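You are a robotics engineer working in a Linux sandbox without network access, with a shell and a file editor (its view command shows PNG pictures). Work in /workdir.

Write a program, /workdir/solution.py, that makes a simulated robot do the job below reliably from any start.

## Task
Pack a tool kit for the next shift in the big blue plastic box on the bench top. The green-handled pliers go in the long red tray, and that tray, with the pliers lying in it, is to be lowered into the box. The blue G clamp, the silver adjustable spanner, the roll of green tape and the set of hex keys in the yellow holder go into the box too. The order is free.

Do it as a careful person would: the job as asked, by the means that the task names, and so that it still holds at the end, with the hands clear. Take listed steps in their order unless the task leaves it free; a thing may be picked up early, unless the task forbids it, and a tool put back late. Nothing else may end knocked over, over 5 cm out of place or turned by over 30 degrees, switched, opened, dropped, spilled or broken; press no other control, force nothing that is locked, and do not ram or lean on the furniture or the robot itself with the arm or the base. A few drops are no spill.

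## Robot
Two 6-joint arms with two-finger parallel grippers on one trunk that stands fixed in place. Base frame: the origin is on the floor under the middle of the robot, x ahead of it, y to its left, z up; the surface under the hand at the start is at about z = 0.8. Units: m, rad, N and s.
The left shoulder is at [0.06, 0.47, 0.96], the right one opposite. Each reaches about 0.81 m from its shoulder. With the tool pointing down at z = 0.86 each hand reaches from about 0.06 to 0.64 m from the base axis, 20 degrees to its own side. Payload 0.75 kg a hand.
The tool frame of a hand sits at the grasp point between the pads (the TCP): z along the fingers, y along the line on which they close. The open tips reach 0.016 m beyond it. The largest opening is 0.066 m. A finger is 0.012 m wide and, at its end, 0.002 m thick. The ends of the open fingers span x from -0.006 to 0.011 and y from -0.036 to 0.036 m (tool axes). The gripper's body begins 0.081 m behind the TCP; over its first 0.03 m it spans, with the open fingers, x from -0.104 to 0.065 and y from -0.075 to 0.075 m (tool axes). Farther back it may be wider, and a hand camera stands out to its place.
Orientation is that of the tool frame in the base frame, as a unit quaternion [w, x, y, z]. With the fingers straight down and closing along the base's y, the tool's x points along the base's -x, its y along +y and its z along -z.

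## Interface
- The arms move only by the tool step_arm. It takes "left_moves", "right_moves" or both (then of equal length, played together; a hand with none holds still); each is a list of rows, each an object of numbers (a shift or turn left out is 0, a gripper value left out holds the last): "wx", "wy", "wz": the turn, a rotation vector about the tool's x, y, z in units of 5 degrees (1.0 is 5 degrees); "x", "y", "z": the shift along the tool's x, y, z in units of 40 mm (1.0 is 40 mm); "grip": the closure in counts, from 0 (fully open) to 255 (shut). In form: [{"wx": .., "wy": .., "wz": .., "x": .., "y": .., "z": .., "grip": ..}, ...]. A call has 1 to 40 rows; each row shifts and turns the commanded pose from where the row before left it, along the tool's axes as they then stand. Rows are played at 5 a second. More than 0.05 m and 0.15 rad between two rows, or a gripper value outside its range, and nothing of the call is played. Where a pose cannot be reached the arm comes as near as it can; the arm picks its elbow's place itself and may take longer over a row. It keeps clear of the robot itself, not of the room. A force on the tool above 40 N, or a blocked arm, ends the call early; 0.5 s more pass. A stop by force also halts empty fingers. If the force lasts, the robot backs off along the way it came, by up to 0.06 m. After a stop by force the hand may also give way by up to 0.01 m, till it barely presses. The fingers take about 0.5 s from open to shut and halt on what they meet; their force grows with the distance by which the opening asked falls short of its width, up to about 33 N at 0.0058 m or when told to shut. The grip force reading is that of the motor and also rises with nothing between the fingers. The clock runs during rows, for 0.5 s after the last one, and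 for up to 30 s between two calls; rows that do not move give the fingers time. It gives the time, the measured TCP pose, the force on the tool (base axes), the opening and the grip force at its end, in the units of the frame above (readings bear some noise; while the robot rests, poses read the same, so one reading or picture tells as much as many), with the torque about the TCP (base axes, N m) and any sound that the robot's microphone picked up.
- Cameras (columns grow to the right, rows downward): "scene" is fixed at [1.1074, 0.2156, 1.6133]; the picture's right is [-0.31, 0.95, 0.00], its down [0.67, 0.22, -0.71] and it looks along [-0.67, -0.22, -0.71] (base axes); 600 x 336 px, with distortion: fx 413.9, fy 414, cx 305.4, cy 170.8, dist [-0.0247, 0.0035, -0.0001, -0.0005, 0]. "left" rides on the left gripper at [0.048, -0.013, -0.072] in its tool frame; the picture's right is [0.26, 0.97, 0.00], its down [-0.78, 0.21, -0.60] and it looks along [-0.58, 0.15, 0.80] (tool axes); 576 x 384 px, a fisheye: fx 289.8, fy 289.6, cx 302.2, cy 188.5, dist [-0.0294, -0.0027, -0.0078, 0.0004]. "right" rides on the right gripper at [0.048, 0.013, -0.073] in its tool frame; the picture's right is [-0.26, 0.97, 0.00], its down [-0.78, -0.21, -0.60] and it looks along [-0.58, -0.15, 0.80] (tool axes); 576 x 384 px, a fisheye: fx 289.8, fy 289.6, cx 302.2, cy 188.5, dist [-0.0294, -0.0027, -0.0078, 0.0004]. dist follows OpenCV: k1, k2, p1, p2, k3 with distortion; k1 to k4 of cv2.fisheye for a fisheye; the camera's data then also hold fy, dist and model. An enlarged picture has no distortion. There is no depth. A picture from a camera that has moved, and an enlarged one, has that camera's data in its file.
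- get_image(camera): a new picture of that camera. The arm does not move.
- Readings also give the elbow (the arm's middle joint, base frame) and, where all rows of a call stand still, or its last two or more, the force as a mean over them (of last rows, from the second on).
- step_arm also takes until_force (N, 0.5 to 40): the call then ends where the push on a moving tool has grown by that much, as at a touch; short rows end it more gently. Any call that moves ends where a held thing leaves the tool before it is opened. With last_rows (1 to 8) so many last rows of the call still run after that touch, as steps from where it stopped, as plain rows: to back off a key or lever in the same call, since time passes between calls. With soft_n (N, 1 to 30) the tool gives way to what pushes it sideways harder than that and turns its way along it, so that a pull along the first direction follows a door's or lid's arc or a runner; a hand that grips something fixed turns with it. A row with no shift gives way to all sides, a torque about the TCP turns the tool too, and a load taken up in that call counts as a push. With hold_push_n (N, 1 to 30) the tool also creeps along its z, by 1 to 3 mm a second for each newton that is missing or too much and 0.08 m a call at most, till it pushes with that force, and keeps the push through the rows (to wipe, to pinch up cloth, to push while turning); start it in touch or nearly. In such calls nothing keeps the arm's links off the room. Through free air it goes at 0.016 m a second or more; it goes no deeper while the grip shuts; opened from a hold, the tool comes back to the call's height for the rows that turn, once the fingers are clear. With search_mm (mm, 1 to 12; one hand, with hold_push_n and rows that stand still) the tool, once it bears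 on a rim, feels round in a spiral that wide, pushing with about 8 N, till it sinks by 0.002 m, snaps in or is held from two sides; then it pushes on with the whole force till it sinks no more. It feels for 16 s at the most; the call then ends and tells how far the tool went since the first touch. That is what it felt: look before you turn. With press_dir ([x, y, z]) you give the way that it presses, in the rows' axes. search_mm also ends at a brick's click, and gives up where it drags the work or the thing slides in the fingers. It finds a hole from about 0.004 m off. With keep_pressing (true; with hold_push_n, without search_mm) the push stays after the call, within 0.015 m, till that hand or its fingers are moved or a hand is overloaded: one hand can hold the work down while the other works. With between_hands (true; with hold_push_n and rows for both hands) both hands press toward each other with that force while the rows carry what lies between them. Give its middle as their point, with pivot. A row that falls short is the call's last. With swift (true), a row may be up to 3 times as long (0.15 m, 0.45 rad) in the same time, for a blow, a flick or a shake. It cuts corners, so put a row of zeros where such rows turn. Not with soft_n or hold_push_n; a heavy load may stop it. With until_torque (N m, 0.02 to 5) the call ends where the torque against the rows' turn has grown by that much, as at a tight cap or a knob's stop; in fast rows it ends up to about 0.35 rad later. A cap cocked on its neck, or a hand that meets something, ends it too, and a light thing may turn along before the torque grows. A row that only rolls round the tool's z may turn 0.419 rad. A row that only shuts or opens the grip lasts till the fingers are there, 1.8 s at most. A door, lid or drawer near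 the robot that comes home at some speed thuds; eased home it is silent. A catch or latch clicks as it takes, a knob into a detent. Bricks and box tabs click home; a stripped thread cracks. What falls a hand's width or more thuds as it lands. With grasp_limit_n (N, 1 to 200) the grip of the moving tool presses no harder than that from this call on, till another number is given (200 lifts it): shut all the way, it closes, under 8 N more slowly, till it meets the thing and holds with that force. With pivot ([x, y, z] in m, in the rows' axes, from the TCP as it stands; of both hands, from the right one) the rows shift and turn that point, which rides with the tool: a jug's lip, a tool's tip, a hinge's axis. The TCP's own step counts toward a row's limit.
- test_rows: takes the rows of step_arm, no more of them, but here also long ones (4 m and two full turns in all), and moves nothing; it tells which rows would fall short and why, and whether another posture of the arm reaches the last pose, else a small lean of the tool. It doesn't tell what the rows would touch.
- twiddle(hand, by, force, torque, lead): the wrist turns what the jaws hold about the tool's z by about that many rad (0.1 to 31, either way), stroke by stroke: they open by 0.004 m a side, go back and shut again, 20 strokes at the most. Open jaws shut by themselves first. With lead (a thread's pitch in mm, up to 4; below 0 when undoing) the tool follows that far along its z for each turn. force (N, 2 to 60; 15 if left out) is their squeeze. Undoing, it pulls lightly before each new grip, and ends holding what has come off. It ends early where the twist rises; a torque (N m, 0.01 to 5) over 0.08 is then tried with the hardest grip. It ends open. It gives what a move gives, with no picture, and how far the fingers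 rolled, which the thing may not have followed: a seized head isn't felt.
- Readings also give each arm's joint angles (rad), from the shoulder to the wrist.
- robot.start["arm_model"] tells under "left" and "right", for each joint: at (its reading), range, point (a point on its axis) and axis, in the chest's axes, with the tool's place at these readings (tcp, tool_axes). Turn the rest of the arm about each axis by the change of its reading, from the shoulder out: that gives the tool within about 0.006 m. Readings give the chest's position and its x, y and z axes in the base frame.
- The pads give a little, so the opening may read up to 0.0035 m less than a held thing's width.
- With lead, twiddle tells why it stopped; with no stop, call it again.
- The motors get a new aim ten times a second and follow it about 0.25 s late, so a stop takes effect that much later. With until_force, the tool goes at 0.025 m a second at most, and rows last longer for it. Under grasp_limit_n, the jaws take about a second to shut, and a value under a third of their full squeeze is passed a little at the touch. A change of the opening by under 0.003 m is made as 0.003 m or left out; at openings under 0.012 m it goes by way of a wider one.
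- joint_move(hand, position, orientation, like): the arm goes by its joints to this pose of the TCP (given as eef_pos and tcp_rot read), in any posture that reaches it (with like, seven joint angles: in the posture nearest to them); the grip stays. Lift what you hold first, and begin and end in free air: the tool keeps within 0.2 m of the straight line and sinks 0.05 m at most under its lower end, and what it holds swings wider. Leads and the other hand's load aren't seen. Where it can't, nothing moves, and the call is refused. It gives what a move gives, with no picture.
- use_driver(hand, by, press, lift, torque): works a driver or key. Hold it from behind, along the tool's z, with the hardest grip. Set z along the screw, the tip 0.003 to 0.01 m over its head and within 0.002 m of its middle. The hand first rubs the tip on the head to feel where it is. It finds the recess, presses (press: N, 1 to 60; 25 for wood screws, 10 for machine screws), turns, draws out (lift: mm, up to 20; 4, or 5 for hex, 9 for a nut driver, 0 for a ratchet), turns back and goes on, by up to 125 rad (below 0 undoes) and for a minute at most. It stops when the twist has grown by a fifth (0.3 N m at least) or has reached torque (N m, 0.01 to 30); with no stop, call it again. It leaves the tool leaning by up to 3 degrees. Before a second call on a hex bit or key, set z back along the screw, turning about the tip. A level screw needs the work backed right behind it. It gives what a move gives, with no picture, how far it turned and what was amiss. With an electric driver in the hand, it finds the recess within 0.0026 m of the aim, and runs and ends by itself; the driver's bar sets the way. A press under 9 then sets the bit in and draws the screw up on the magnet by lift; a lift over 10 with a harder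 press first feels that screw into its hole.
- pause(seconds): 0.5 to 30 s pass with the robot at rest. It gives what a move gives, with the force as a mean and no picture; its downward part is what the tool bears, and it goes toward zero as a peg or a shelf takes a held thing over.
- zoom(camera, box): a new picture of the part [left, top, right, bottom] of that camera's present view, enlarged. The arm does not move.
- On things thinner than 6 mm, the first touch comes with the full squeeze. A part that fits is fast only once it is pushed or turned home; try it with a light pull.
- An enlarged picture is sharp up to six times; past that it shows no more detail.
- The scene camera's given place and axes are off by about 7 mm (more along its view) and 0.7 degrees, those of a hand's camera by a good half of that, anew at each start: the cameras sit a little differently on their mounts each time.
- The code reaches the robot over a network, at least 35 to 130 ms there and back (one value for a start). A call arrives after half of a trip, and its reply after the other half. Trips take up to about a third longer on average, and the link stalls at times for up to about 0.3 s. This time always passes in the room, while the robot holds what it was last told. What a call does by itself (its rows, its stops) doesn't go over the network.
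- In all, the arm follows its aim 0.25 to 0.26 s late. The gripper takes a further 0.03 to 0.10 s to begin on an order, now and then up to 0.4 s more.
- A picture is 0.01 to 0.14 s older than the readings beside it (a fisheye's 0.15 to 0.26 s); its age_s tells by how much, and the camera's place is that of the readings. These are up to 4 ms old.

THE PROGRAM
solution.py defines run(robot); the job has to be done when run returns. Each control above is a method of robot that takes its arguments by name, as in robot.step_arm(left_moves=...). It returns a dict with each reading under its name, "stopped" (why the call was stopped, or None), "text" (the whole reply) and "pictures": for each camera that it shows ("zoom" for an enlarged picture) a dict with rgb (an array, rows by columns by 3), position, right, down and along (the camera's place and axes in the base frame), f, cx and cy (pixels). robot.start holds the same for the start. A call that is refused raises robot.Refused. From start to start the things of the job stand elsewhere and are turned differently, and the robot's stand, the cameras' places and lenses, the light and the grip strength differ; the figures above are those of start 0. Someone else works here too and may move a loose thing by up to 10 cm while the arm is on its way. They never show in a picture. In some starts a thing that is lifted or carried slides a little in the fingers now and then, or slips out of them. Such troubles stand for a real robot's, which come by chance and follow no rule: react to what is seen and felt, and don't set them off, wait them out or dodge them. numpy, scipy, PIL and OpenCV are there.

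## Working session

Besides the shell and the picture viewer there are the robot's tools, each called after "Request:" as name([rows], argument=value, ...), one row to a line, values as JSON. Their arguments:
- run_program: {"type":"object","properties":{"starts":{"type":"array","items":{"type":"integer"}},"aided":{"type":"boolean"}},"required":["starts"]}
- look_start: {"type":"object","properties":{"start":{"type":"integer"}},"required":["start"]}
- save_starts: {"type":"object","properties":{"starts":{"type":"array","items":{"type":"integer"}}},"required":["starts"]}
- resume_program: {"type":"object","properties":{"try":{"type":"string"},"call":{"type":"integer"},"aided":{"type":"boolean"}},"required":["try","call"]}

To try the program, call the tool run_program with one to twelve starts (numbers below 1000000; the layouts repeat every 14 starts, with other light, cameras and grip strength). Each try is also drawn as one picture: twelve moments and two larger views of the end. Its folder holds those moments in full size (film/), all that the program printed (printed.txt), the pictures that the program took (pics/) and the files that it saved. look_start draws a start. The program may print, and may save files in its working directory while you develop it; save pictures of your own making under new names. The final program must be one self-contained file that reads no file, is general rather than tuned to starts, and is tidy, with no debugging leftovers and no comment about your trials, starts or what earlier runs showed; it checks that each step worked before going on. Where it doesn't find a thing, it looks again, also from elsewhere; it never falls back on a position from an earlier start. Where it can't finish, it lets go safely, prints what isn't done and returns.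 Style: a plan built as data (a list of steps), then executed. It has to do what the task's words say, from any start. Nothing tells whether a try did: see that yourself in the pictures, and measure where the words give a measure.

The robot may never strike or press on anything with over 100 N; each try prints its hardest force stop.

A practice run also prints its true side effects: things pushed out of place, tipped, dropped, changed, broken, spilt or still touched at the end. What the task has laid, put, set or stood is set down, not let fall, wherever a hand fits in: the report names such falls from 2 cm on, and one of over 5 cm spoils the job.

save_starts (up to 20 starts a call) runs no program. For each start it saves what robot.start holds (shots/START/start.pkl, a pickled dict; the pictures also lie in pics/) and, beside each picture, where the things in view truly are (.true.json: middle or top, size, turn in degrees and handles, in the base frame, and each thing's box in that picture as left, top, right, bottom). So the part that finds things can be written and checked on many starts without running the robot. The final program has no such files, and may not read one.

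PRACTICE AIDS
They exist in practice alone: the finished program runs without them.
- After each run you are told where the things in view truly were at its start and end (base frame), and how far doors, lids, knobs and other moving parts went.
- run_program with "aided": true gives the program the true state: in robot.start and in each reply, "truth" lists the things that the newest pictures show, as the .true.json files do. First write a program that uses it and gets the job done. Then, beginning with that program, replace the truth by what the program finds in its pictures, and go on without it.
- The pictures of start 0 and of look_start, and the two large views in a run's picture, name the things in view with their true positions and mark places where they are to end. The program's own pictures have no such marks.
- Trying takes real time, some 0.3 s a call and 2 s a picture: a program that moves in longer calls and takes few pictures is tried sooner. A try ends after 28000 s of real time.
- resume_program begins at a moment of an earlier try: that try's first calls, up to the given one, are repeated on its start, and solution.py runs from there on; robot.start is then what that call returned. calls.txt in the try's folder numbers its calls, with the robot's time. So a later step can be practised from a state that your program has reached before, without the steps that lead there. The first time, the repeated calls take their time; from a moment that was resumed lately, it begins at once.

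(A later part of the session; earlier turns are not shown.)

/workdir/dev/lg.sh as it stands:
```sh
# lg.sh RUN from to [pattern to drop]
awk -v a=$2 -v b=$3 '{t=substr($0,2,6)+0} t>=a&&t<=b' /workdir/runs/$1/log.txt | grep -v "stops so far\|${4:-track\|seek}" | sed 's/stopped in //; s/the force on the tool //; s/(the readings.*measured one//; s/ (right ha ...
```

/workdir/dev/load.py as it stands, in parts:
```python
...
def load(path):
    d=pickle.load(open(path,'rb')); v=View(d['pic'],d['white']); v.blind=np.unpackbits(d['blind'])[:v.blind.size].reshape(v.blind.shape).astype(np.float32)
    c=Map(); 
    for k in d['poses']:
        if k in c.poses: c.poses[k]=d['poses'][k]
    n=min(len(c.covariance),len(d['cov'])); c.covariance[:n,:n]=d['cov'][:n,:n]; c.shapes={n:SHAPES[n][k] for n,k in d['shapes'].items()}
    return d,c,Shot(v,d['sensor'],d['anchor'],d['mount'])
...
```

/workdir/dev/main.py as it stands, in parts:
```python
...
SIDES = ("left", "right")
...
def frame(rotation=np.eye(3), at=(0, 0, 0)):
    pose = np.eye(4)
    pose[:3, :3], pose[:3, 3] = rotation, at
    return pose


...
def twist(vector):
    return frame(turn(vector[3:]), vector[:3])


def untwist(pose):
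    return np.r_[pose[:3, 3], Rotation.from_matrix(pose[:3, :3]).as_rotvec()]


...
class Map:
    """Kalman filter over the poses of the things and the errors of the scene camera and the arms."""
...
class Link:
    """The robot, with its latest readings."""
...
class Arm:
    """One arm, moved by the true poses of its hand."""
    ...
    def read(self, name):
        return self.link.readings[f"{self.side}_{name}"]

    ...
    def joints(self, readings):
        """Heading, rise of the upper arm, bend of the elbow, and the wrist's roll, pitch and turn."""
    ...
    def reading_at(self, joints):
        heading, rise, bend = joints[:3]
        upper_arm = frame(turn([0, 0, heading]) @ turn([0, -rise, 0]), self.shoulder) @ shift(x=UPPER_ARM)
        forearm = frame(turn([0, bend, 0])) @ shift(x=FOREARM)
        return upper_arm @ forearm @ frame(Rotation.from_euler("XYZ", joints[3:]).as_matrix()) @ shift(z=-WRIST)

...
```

```bash
cd /workdir/dev; cat > j4.py <<'X'
from main import *
import pickle
from scipy.optimize import least_squares
np.set_printoptions(precision=2,suppress=True,linewidth=200)
def torques(arm,reading,F,T):
    q=arm.joints(reading); out=[]
    for j in range(6):
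        d=arm.reading_at(q+np.eye(6)[j]*1e-5)
        v=(d[:3,3]-arm.reading_at(q)[:3,3])/1e-5; w=untwist(frame(d[:3,:3]@arm.reading_at(q)[:3,:3].T))[3:]/1e-5
        out.append(-(v@F+w@T))
    return np.array(out)
if __name__=='__main__':
  for st in (0,2,5):
    L=pickle.load(open(f'../runs/007_start{st}/log.pkl','rb'))
    S=pickle.load(open(f'../shots/{st}/start.pkl','rb'))
    class R: start=S
    link=Link(R)
    for s in SIDES:
        link.readings=S
        arm=Arm(s,link,Map()); E=L['log']; H0=arm.reading
        Q=[];TA=[]
        for e in E:
            link.readings=e['r']; Q.append(arm.joints(arm.reading)); TA.append(torques(arm,arm.reading,np.array(arm.read('contact_force')),np.array(arm.read('wrist_torque'))))
        Q=np.array(Q);TA=np.array(TA); dq=np.vstack([np.zeros(6),np.diff(Q,axis=0)])
        def C(p):
            X=H0@twist(p[:6])@inv(H0); return np.array([arm.joints(X@e['paths'][s][-1]) for e in E])
        g=np.cos(Q[:,1])*.306+np.cos(Q[:,1]-Q[:,2])*.3-.45
        def res(p):
            d=(C(p)-Q)*1000; res.d=d
            r=d-TA*p[6:12]-p[12:18]; r[:,1]-=p[18]*g; r[:,2]-=p[19]*(np.cos(Q[:,1]-Q[:,2])-.8)
            res.r=r
            return np.r_[r[2:].ravel(),p[:6]*3000]
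        r=least_squares(res,np.zeros(20)); res(r.x)
        print(st,s,'mrad/Nm',r.x[6:12],'const',r.x[12:18],r.x[18:],'sd',res.r[2:].std(0),'of',res.d[2:].std(0))
        o=[]
        for j in range(6):
            m=abs(dq[:,j])>.012; m[:2]=False
            A=np.c_[np.ones(m.sum()),np.sign(dq[m,j]),np.sign(dq[m,j])*g[m]]
            x=np.linalg.lstsq(A,TA[m,j],rcond=None)[0]; o.append('%s sd%.2f'%(x,(A@x-TA[m,j]).std()))
        print('     ',' '.join(o))
X
python j4.py
```

```text
0 left mrad/Nm [ 3.55  3.63  1.44 -1.29 -0.05 27.75] const [ 2.6  -0.33 -7.94 10.19 -4.93 -3.47] [17.08  7.59] sd [ 1.83 12.58  6.54  4.07  5.95  5.95] of [ 2.33 15.55  8.53  4.08  5.95  6.09]
      [0.04 0.43 0.84] sd0.40 [  1.01   0.83 -11.23] sd2.14 [-0.33  4.17  4.5 ] sd1.47 [ 0.02 -0.07 -0.28] sd0.10 [ -0.22  -1.34 -10.72] sd1.57 [ 0.02 -0.01  0.19] sd0.05
0 right mrad/Nm [ 2.52  3.99  2.22  4.81 -1.28 42.95] const [  1.18   1.   -21.4  -11.22  -3.86  -3.2 ] [19.92 50.9 ] sd [ 2.51 13.3   6.55  3.24  4.95  4.33] of [ 2.71 16.32  9.89  3.32  5.5   4.7 ]
      [-0.11  0.47 -0.54] sd0.40 [ 0.98  1.38 -3.27] sd2.04 [-0.1   3.67  7.  ] sd1.24 [0.06 0.3  5.31] sd0.04 [-0.18 -0.85 -9.62] sd1.47 [-0.01  0.04  0.41] sd0.04
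2 left mrad/Nm [ 3.18  3.89  1.44  1.37 -0.46 28.94] const [  3.51  11.11  -3.8    6.06 -22.37  -2.92] [58.98 94.38] sd [ 2.15 12.3   5.69  3.74  4.82  5.09] of [ 2.54 16.11  8.03  3.75  4.91  5.24]
      [0.02 0.39 0.1 ] sd0.50 [ 1.13  1.14 -5.32] sd2.24 [-0.3   4.15  4.3 ] sd1.29 [-0.   -0.01  0.49] sd0.13 [ -0.1   -1.18 -10.13] sd1.53 [0.01 0.01 0.22] sd0.04
2 right mrad/Nm [ 3.72  3.12  1.81 -2.53 -0.96 35.73] const [ -1.31  -0.47 -13.68 -13.78   1.88  -0.09] [  4.99 -13.09] sd [ 2.59 12.11  5.75  3.92  5.72  6.84] of [ 2.95 14.14  8.82  3.94  6.03  7.  ]
      [-0.06  0.2  -1.59] sd0.34 [ 0.94  0.92 -7.46] sd2.03 [-0.21  3.97  5.82] sd1.23 [0.01 0.09 1.68] sd0.00 [-0.17 -1.21 -9.87] sd1.36 [-0.02  0.03  0.74] sd0.03
5 left mrad/Nm [ 3.47  4.17  1.48  0.98 -0.33 20.94] const [ 2.14  9.08 -2.14 12.84 -4.98 -0.45] [ 8.57 10.13] sd [ 2.53 12.67  4.04  3.73  4.5   5.33] of [ 2.85 15.7   6.32  3.74  4.54  5.42]
      [ 0.02  0.26 -0.88] sd0.32 [ 1.06  1.02 -5.85] sd1.85 [-0.27  3.39  6.51] sd1.40 [-0.01 -0.12 -1.06] sd0.04 [ -0.23  -0.95 -10.34] sd1.46 [ 0.01 -0.    0.43] sd0.04
5 right mrad/Nm [ 3.3   4.29  1.65  2.49 -0.17 43.05] const [ -0.32   1.58 -17.31 -13.32  -5.39  -2.35] [25.68 36.53] sd [ 2.37 12.4   5.41  4.2   4.58  6.31] of [ 2.7  16.02  7.63  4.21  4.59  6.71]
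      [-0.09  0.38 -0.95] sd0.40 [ 1.04  1.24 -5.51] sd1.99 [-0.19  3.59  5.21] sd1.26 [-0.03 -0.19 -1.01] sd0.00 [-0.09 -1.01 -9.33] sd1.40 [-0.01  0.04  0.57] sd0.04
```

```bash
cd /workdir/dev; sed -i 's/v=(d\[:3,3\]-arm.reading_at(q)\[:3,3\])\/1e-5;/v=(arm.span(d)-arm.span(arm.reading_at(q)))\/1e-5;/' j4.py; python j4.py; python - <<'X'
import pickle
L=pickle.load(open('../runs/007_start0/log.pkl','rb'))
for e in L['log'][1:14]: print(e['r']['left_contact_force'],e['r']['left_wrist_torque'],e['r']['left_joint angles'])
X
```

```text
0 left mrad/Nm [ 3.92  6.75  3.68  1.7   7.43 30.29] const [  2.28   1.21 -10.43  11.18  -2.84  -2.74] [50.24 17.14] sd [1.84 3.9  5.55 4.1  5.47 5.99] of [ 2.31 15.48  8.6   4.1   5.97  6.15]
      [0.03 0.4  0.92] sd0.33 [0.77 2.82 3.2 ] sd0.16 [-0.23  1.99 -2.31] sd0.33 [-0.04  0.07  0.12] sd0.08 [-0.03  0.34  0.34] sd0.09 [ 0.02 -0.01  0.19] sd0.05
0 right mrad/Nm [ 2.86  7.14  5.03 26.67  8.77 43.17] const [  1.82   5.24 -21.6  -13.52  -4.07  -4.63] [61.26 76.03] sd [2.51 3.52 6.07 3.04 4.26 4.22] of [ 2.71 16.38  9.94  3.38  5.53  4.6 ]
      [-0.11  0.44  0.12] sd0.31 [0.86 2.84 5.37] sd0.30 [-0.2   1.79 -0.08] sd0.25 [-0.02  0.24  2.31] sd0.04 [-0.05  0.4   0.02] sd0.15 [-0.01  0.04  0.41] sd0.04
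2 left mrad/Nm [ 3.63  6.81  3.59 21.01  9.44 30.51] const [  3.28  13.52  -5.36   7.26 -18.63  -2.27] [85.48 95.99] sd [2.12 3.32 4.78 3.46 3.43 5.06] of [ 2.55 15.94  8.09  3.75  4.99  5.23]
      [0.02 0.39 0.68] sd0.42 [0.8  2.76 4.4 ] sd0.25 [-0.28  1.98 -1.87] sd0.25 [-0.04 -0.05 -1.11] sd0.04 [-0.02  0.41 -0.26] sd0.07 [0.01 0.01 0.22] sd0.04
2 right mrad/Nm [ 3.94  6.75  4.19  4.61 11.31 37.29] const [ -0.9    2.74 -14.24 -14.94   2.22  -1.04] [44.9   3.31] sd [2.63 3.53 5.23 3.98 4.24 6.8 ] of [ 2.95 14.18  8.78  3.99  6.    6.98]
      [-0.04  0.19 -1.05] sd0.28 [0.75 2.66 5.56] sd0.22 [-0.22  1.9  -0.88] sd0.21 [ 0.01 -0.08 -1.4 ] sd0.00 [-0.02  0.4  -0.18] sd0.09 [-0.02  0.03  0.74] sd0.03
5 left mrad/Nm [ 4.03  6.75  3.73  9.28 11.02 22.7 ] const [ 1.56 12.11 -3.56 14.12 -3.12  0.63] [41.34 21.  ] sd [2.53 2.49 3.04 3.62 3.06 5.29] of [ 2.85 15.68  6.38  3.69  4.58  5.39]
      [ 0.02  0.24 -0.58] sd0.27 [0.75 2.79 3.64] sd0.21 [-0.24  1.63 -0.77] sd0.22 [-0.    0.07 -0.3 ] sd0.02 [-0.02  0.31 -0.01] sd0.11 [ 0.01 -0.    0.43] sd0.04
5 right mrad/Nm [ 3.55  6.51  4.35  8.47 10.83 44.7 ] const [ -0.03   4.26 -20.03 -14.69  -1.3   -3.18] [47.54 44.84] sd [2.38 2.68 4.02 4.12 3.   6.25] of [ 2.69 15.88  7.74  4.19  4.72  6.69]
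      [-0.05  0.35 -0.37] sd0.36 [0.81 2.98 5.44] sd0.26 [-0.3   1.74 -1.35] sd0.22 [-0.03  0.15  0.96] sd0.00 [-0.03  0.34  0.07] sd0.10 [-0.01  0.04  0.57] sd0.04
[11.8, -4.7, 8.2] [0.24, 0.29, 0.04] [0.29, -0.415, 0.0, 1.957, 0.016, 1.607, 0.29]
[-16.5, -2.3, -2.5] [0.06, 0.38, -0.04] [-0.086, 0.154, 0.0, 1.712, 0.03, 0.679, -0.871]
[-14.8, -1.8, -2.0] [0.05, 0.38, -0.02] [-0.086, 0.154, 0.0, 1.71, 0.03, 0.677, -0.871]
[-11.8, -1.8, -0.7] [0.03, 0.29, 0.0] [-0.086, 0.155, 0.0, 1.709, 0.03, 0.677, -0.871]
[3.6, 0.6, 7.3] [0.01, 0.41, -0.02] [-0.086, 0.197, 0.0, 1.775, 0.033, 0.553, -0.873]
[2.7, 1.2, 6.4] [0.01, 0.39, 0.02] [-0.086, 0.197, 0.0, 1.777, 0.033, 0.553, -0.873]
[3.2, 0.4, 6.4] [0.0, 0.38, -0.02] [-0.086, 0.206, 0.0, 1.782, 0.033, 0.539, -0.874]
[-8.3, -1.6, 2.6] [-0.01, 0.39, -0.05] [-0.086, 0.218, 0.0, 1.782, 0.038, 0.538, -0.881]
[-7.6, -0.7, -1.2] [0.09, -0.32, 0.01] [-0.086, 0.218, 0.0, 1.782, 0.038, 0.539, -0.881]
[7.8, -1.6, 4.8] [0.06, 0.38, -0.03] [-0.086, 0.218, 0.0, 1.784, 0.038, 0.534, -0.883]
[-1.3, -0.1, -10.0] [-0.06, -0.36, 0.05] [-0.087, 0.187, 0.0, 1.714, 0.037, 0.674, -0.88]
[0.6, -0.2, -8.8] [-0.07, -0.33, 0.01] [-0.089, 0.187, 0.0, 1.712, 0.037, 0.674, -0.88]
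[-19.4, 4.9, -5.2] [-0.07, -0.19, -0.02] [0.206, 0.365, 0.0, 1.386, 0.021, 0.791, -0.124]
```

```bash
cd /workdir; sh dev/lg.sh 009_start1 328 342 "track [bcth]\|track pl"; sh dev/lg.sh 009_start1 362 373 "track [bcth]\|track pl";  sh dev/lg.sh 009_start1 394 405 "track [bcth]\|track pl"; sh dev/lg.sh 009_start1 98 114 "track [bcths]"; sh dev/lg.sh 009_start1 138 160 "track [bchs]\|track tap"
```

```text
[ 333.8]    #193 r7g F [1 0 6] w 55.0 -> (446.7 -366.5 858.3 | 0.3 -17.6 yaw -22.6) miss [-1.1  1.9  0.3] 0.3 L366
[ 334.9]   v68 right track spanner 0.94/0.65 ok (464.2 -369.8 799.5 | -0.3 -0.4 yaw 157.9) err [ 3.2  3.2 -0.5] yaw 0.9
[ 336.4]    #196 r3 F [3 1 6] w 55.0 -> (446.5 -363.7 848.3 | 0.3 -17.6 yaw -22.1) miss [-0.6  0.9 -0.1] 0.3 L360
[ 338.5]    #197 r3g F [ 2  2 10] w 55.0 -> (446.5 -363.7 821.3 | 0.3 -17.6 yaw -22.1) miss [-1.5  0.8  2. ] 0.2 L356
[ 339.7]    #198 r3 F [-16  -3  21] w 55.8 -> (446.5 -363.7 818.3 | 0.3 -17.6 yaw -22.1) miss [-0.9  0.8  5.1] 0.8 L355
[ 340.7]    #199 r3 F [-3 -1  4] w 55.2 STOP row 3: passed its limit at 40 N  -> (446.5 -363.7 818.3 | 0.3 -17.6 yaw -22.1) miss [-1.1  0.7  5.1] 0.6 L356
[ 340.7] TROUBLE the right arm was stopped: row 3: passed its limit at 40 N 
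[ 362.1]    #210 r7g F [2 0 6] w 55.0 -> (448.7 -366.9 857.8 | 0.3 -9.6 yaw -22.6) miss [-1.6  1.1 -0.3] 0.2 L388
[ 363.2]   v72 right track spanner 0.94/0.67 ok (463.2 -368.9 799.5 | -0.3 -0.4 yaw 157.8) err [ 2.2  4.1 -0.5] yaw 0.8
[ 364.9]    #213 r3 F [2 0 6] w 55.0 -> (447.1 -363.5 847.8 | 0.3 -9.6 yaw -22.3) miss [1.1 0.3 0.9] 0.3 L387
[ 367.0]    #214 r3g F [-5  1  1] w 55.2 STOP row 3: guard -> (447.1 -363.5 820.8 | 0.3 -9.6 yaw -22.3) miss [ 0.8 -0.2  2. ] 0.2 L381
[ 368.2]    #215 r3 F [-1 -1 19] w 55.6 -> (447.1 -363.5 817.8 | 0.3 -9.6 yaw -22.3) miss [ 1.  -0.1  4.8] 0.4 L380
[ 369.4]    #216 r3 F [ 0  1 29] w 56.0 -> (447.1 -363.5 817.8 | 0.3 -9.6 yaw -22.3) miss [ 1.2 -0.1  4.8] 0.6 L379
[ 370.6]    #217 r3 F [-16  -4  35] w 56.2 -> (447.1 -363.5 817.8 | 0.3 -9.6 yaw -22.3) miss [1.1 0.1 5. ] 0.5 L379
[ 371.4]    #218 r2 F [ 2  1 -1] w 49.6 STOP row 1: passed its limit at 56 N  grip 255 gf 0.1
[ 372.4]    #219 r2 F [0 1 0] w 54.6 grip 43 gf 0.1
[ 372.4] TROUBLE the fingers missed the spanner
[ 394.8]    #230 r7g F [2 0 6] w 54.6 -> (445.0 -377.5 858.1 | 0.0 -9.9 yaw -19.2) miss [-0.4 -1.9  0.8] 0.2 L379
[ 395.9]   v76 right track spanner 0.87/0.66 ok (459.6 -378.6 799.9 | -0.0 -0.1 yaw 161.2) err [ 1.6  4.4 -0.1] yaw 1.2
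[ 397.4]    #233 r3 F [-1 -1  5] w 54.6 -> (443.1 -374.1 848.1 | 0.0 -9.9 yaw -18.8) miss [ 0.   0.3 -0.9] 0.4 L376
[ 399.6]    #234 r3g F [ 3  2 11] w 54.8 -> (443.1 -374.1 821.1 | 0.0 -9.9 yaw -18.8) miss [1.1 0.7 1.9] 0.4 L372
[ 400.8]    #235 r3 F [ 0  2 21] w 54.8 -> (443.1 -374.1 818.1 | 0.0 -9.9 yaw -18.8) miss [1.3 0.7 4.8] 0.5 L372
[ 402.0]    #236 r3 F [-3  3 29] w 55.0 -> (443.1 -374.1 818.1 | 0.0 -9.9 yaw -18.8) miss [1.4 0.6 4.7] 0.5 L372
[ 403.2]    #237 r3 F [-16  -1  33] w 55.2 -> (443.1 -374.1 818.1 | 0.0 -9.9 yaw -18.8) miss [1.6 0.6 4.7] 0.7 L371
[ 404.0]    #238 r2 F [-3 -1  1] w 45.6 STOP row 1: passed its limit at 59 N  grip 255 gf 0.1
[ 405.0]    #239 r2 F [ 0 -1  1] w 54.6 grip 43 gf 0.0
[ 405.0] TROUBLE the fingers missed the spanner
[ 100.4]    #46 l7g F [ 1 -1  8] w 60.0 -> (289.9 434.1 859.0 | 0.1 0.2 yaw -1.6) miss [ 0.4 -0.4  0.4] 0.5 L264
[ 101.5]   v21 left track pliers 0.94/1.00 ok (314.1 432.8 799.4 | -0.1 -0.2 yaw 178.8) err [-1.7  3.3  1.4] yaw 0.8
[ 103.0]    #49 l3 F [ 4 -1  5] w 60.0 -> (288.0 433.7 849.0 | 0.1 0.2 yaw -1.4) miss [-1.2 -0.8 -0.9] 0.6 L258
[ 105.0]    #50 l3g F [ 2 -1  8] w 60.0 -> (288.0 433.7 822.0 | 0.1 0.2 yaw -1.4) miss [1.9 0.2 1.6] 0.2 L254
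[ 106.2]    #51 l3 F [ 2 -1  7] w 60.0 -> (288.0 433.7 819.0 | 0.1 0.2 yaw -1.4) miss [ 0.7  0.6 -0.3] 0.1 L252
[ 107.9]    #52 l2 F [ 0  1 10] w 33.4 grip 255 gf 32.6
[ 110.1]    #53 l8 F [  1   0 -14] w 33.0 -> (288.6 434.3 858.3 | 0.2 0.3 yaw -1.2) miss [-3.4 -0.1 -3.6] 0.7 L262
[ 111.2]   v22 held 0.90/0.69 in hand (22.1 0.7 -26.4 | -2.4 -20.7 yaw -179.1) world (307.3 434.6 828.3 | -2.7 -21.7 yaw 179.7)
[ 111.2] LAY
[ 111.2] CHOSE pliers 0 (-12.0 0.0 3.0 | 0.0 0.0 yaw 0.0) L 426
[ 113.9]    TEXT ['row 8: the held thing left the tool; the commanded pose is now the measured one']
[ 113.9] TROUBLE the pliers slipped out of the fingers
[ 138.0]   v27 left track tray 0.99/0.62 ok (500.3 380.4 801.1 | -1.1 0.9 yaw -155.5) err [-1.7  5.4  1.1] yaw 0.5
[ 138.0]   v27 left track pliers 0.97/0.36 ok (388.2 393.4 799.9 | 0.0 -0.0 yaw 20.0) err [-2.3  4.3  1.9] yaw 1.0
[ 139.6]    #73 l3 F [ 2 -1  6] w 60.0 -> (418.2 404.3 849.4 | 0.0 -0.0 yaw 20.0) miss [0.5 0.9 1. ] 0.3 L388
[ 141.7]    #74 l3g F [3 0 7] w 60.0 -> (418.2 404.3 822.4 | 0.0 -0.0 yaw 20.0) miss [ 0.4  0.6 -1.4] 0.5 L383
[ 142.8]    #75 l3 F [6 2 9] w 59.6 -> (418.2 404.3 819.4 | 0.0 -0.0 yaw 20.0) miss [0.9 0.4 0.8] 0.3 L382
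[ 148.6]    #76 l2 F [5 0 8] w 39.2 grip 255 gf 33.1
[ 150.8]    #77 l8 F [  0   1 -13] w 39.2 -> (419.2 402.4 860.4 | -0.7 -0.2 yaw 19.9) miss [-3.   0.4 -4.5] 1.0 L388
[ 151.9]   v28 held 0.99/0.36 in hand (-34.1 6.0 -22.4 | 6.9 0.8 yaw -1.2) world (382.3 396.9 834.1 | 6.9 1.0 yaw 18.4)
[ 151.9] LAY
[ 151.9] CHOSE pliers 0 (12.0 -0.0 3.0 | 0.0 0.0 yaw 180.0) L 509
[ 154.9]    #80 l11 F [  2   0 -12] w 38.8 -> (416.5 402.7 985.0 | -0.0 0.2 yaw 19.6) miss [-0.3  0.5 -3.5] 0.4 L436
[ 157.1]    #81 l8 F [-19   2  -7] w 38.8 -> (521.2 386.6 985.0 | -5.8 -1.5 yaw 25.6) miss [-0.5  1.   1.5] 0.4 L517
[ 157.1]   v29 scene track tray 0.13/0.71 FAIL (500.3 380.4 801.3 | -1.2 0.8 yaw -155.5) err [-102.7    1.4 -163.7] yaw -9.5
[ 157.1]   v29 scene seek tray ['0.53/0.90@[551. 390.]', '0.53/0.90@[551. 390.]']
[ 158.6]   v30 held 0.96/0.37 in hand (-34.4 7.0 -23.5 | 8.1 -0.4 yaw -3.1) world (488.4 377.1 961.8 | 2.6 -1.9 yaw 22.8)
[ 158.6]   v30 left seek tray ['0.54/0.58@[686. 391.]', '0.53/0.57@[690. 393.]']
[ 158.6]   v31 scene track tray 0.48/0.76 FAIL (500.3 380.4 801.3 | -1.2 0.8 yaw -155.5) err [-102.7    2.4 -163.7] yaw -8.5
[ 158.6]   v31 scene seek tray ['0.51/0.92@[552. 389.]', '0.51/0.92@[552. 389.]']
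[ 158.6] TROUBLE the tray is no longer where it was
[ 158.6] LAY
[ 158.6] CHOSE pliers 0 (12.0 -0.0 3.0 | 0.0 0.0 yaw 180.0) L 510
[ 158.6]   v32 scene track tray 0.23/0.75 FAIL (500.4 380.4 801.3 | -1.2 0.8 yaw -155.5) err [-102.6    2.4 -163.7] yaw -8.5
[ 158.6]   v32 scene seek tray ['0.53/0.90@[552. 389.]', '0.43/0.91@[552. 389.]']
```

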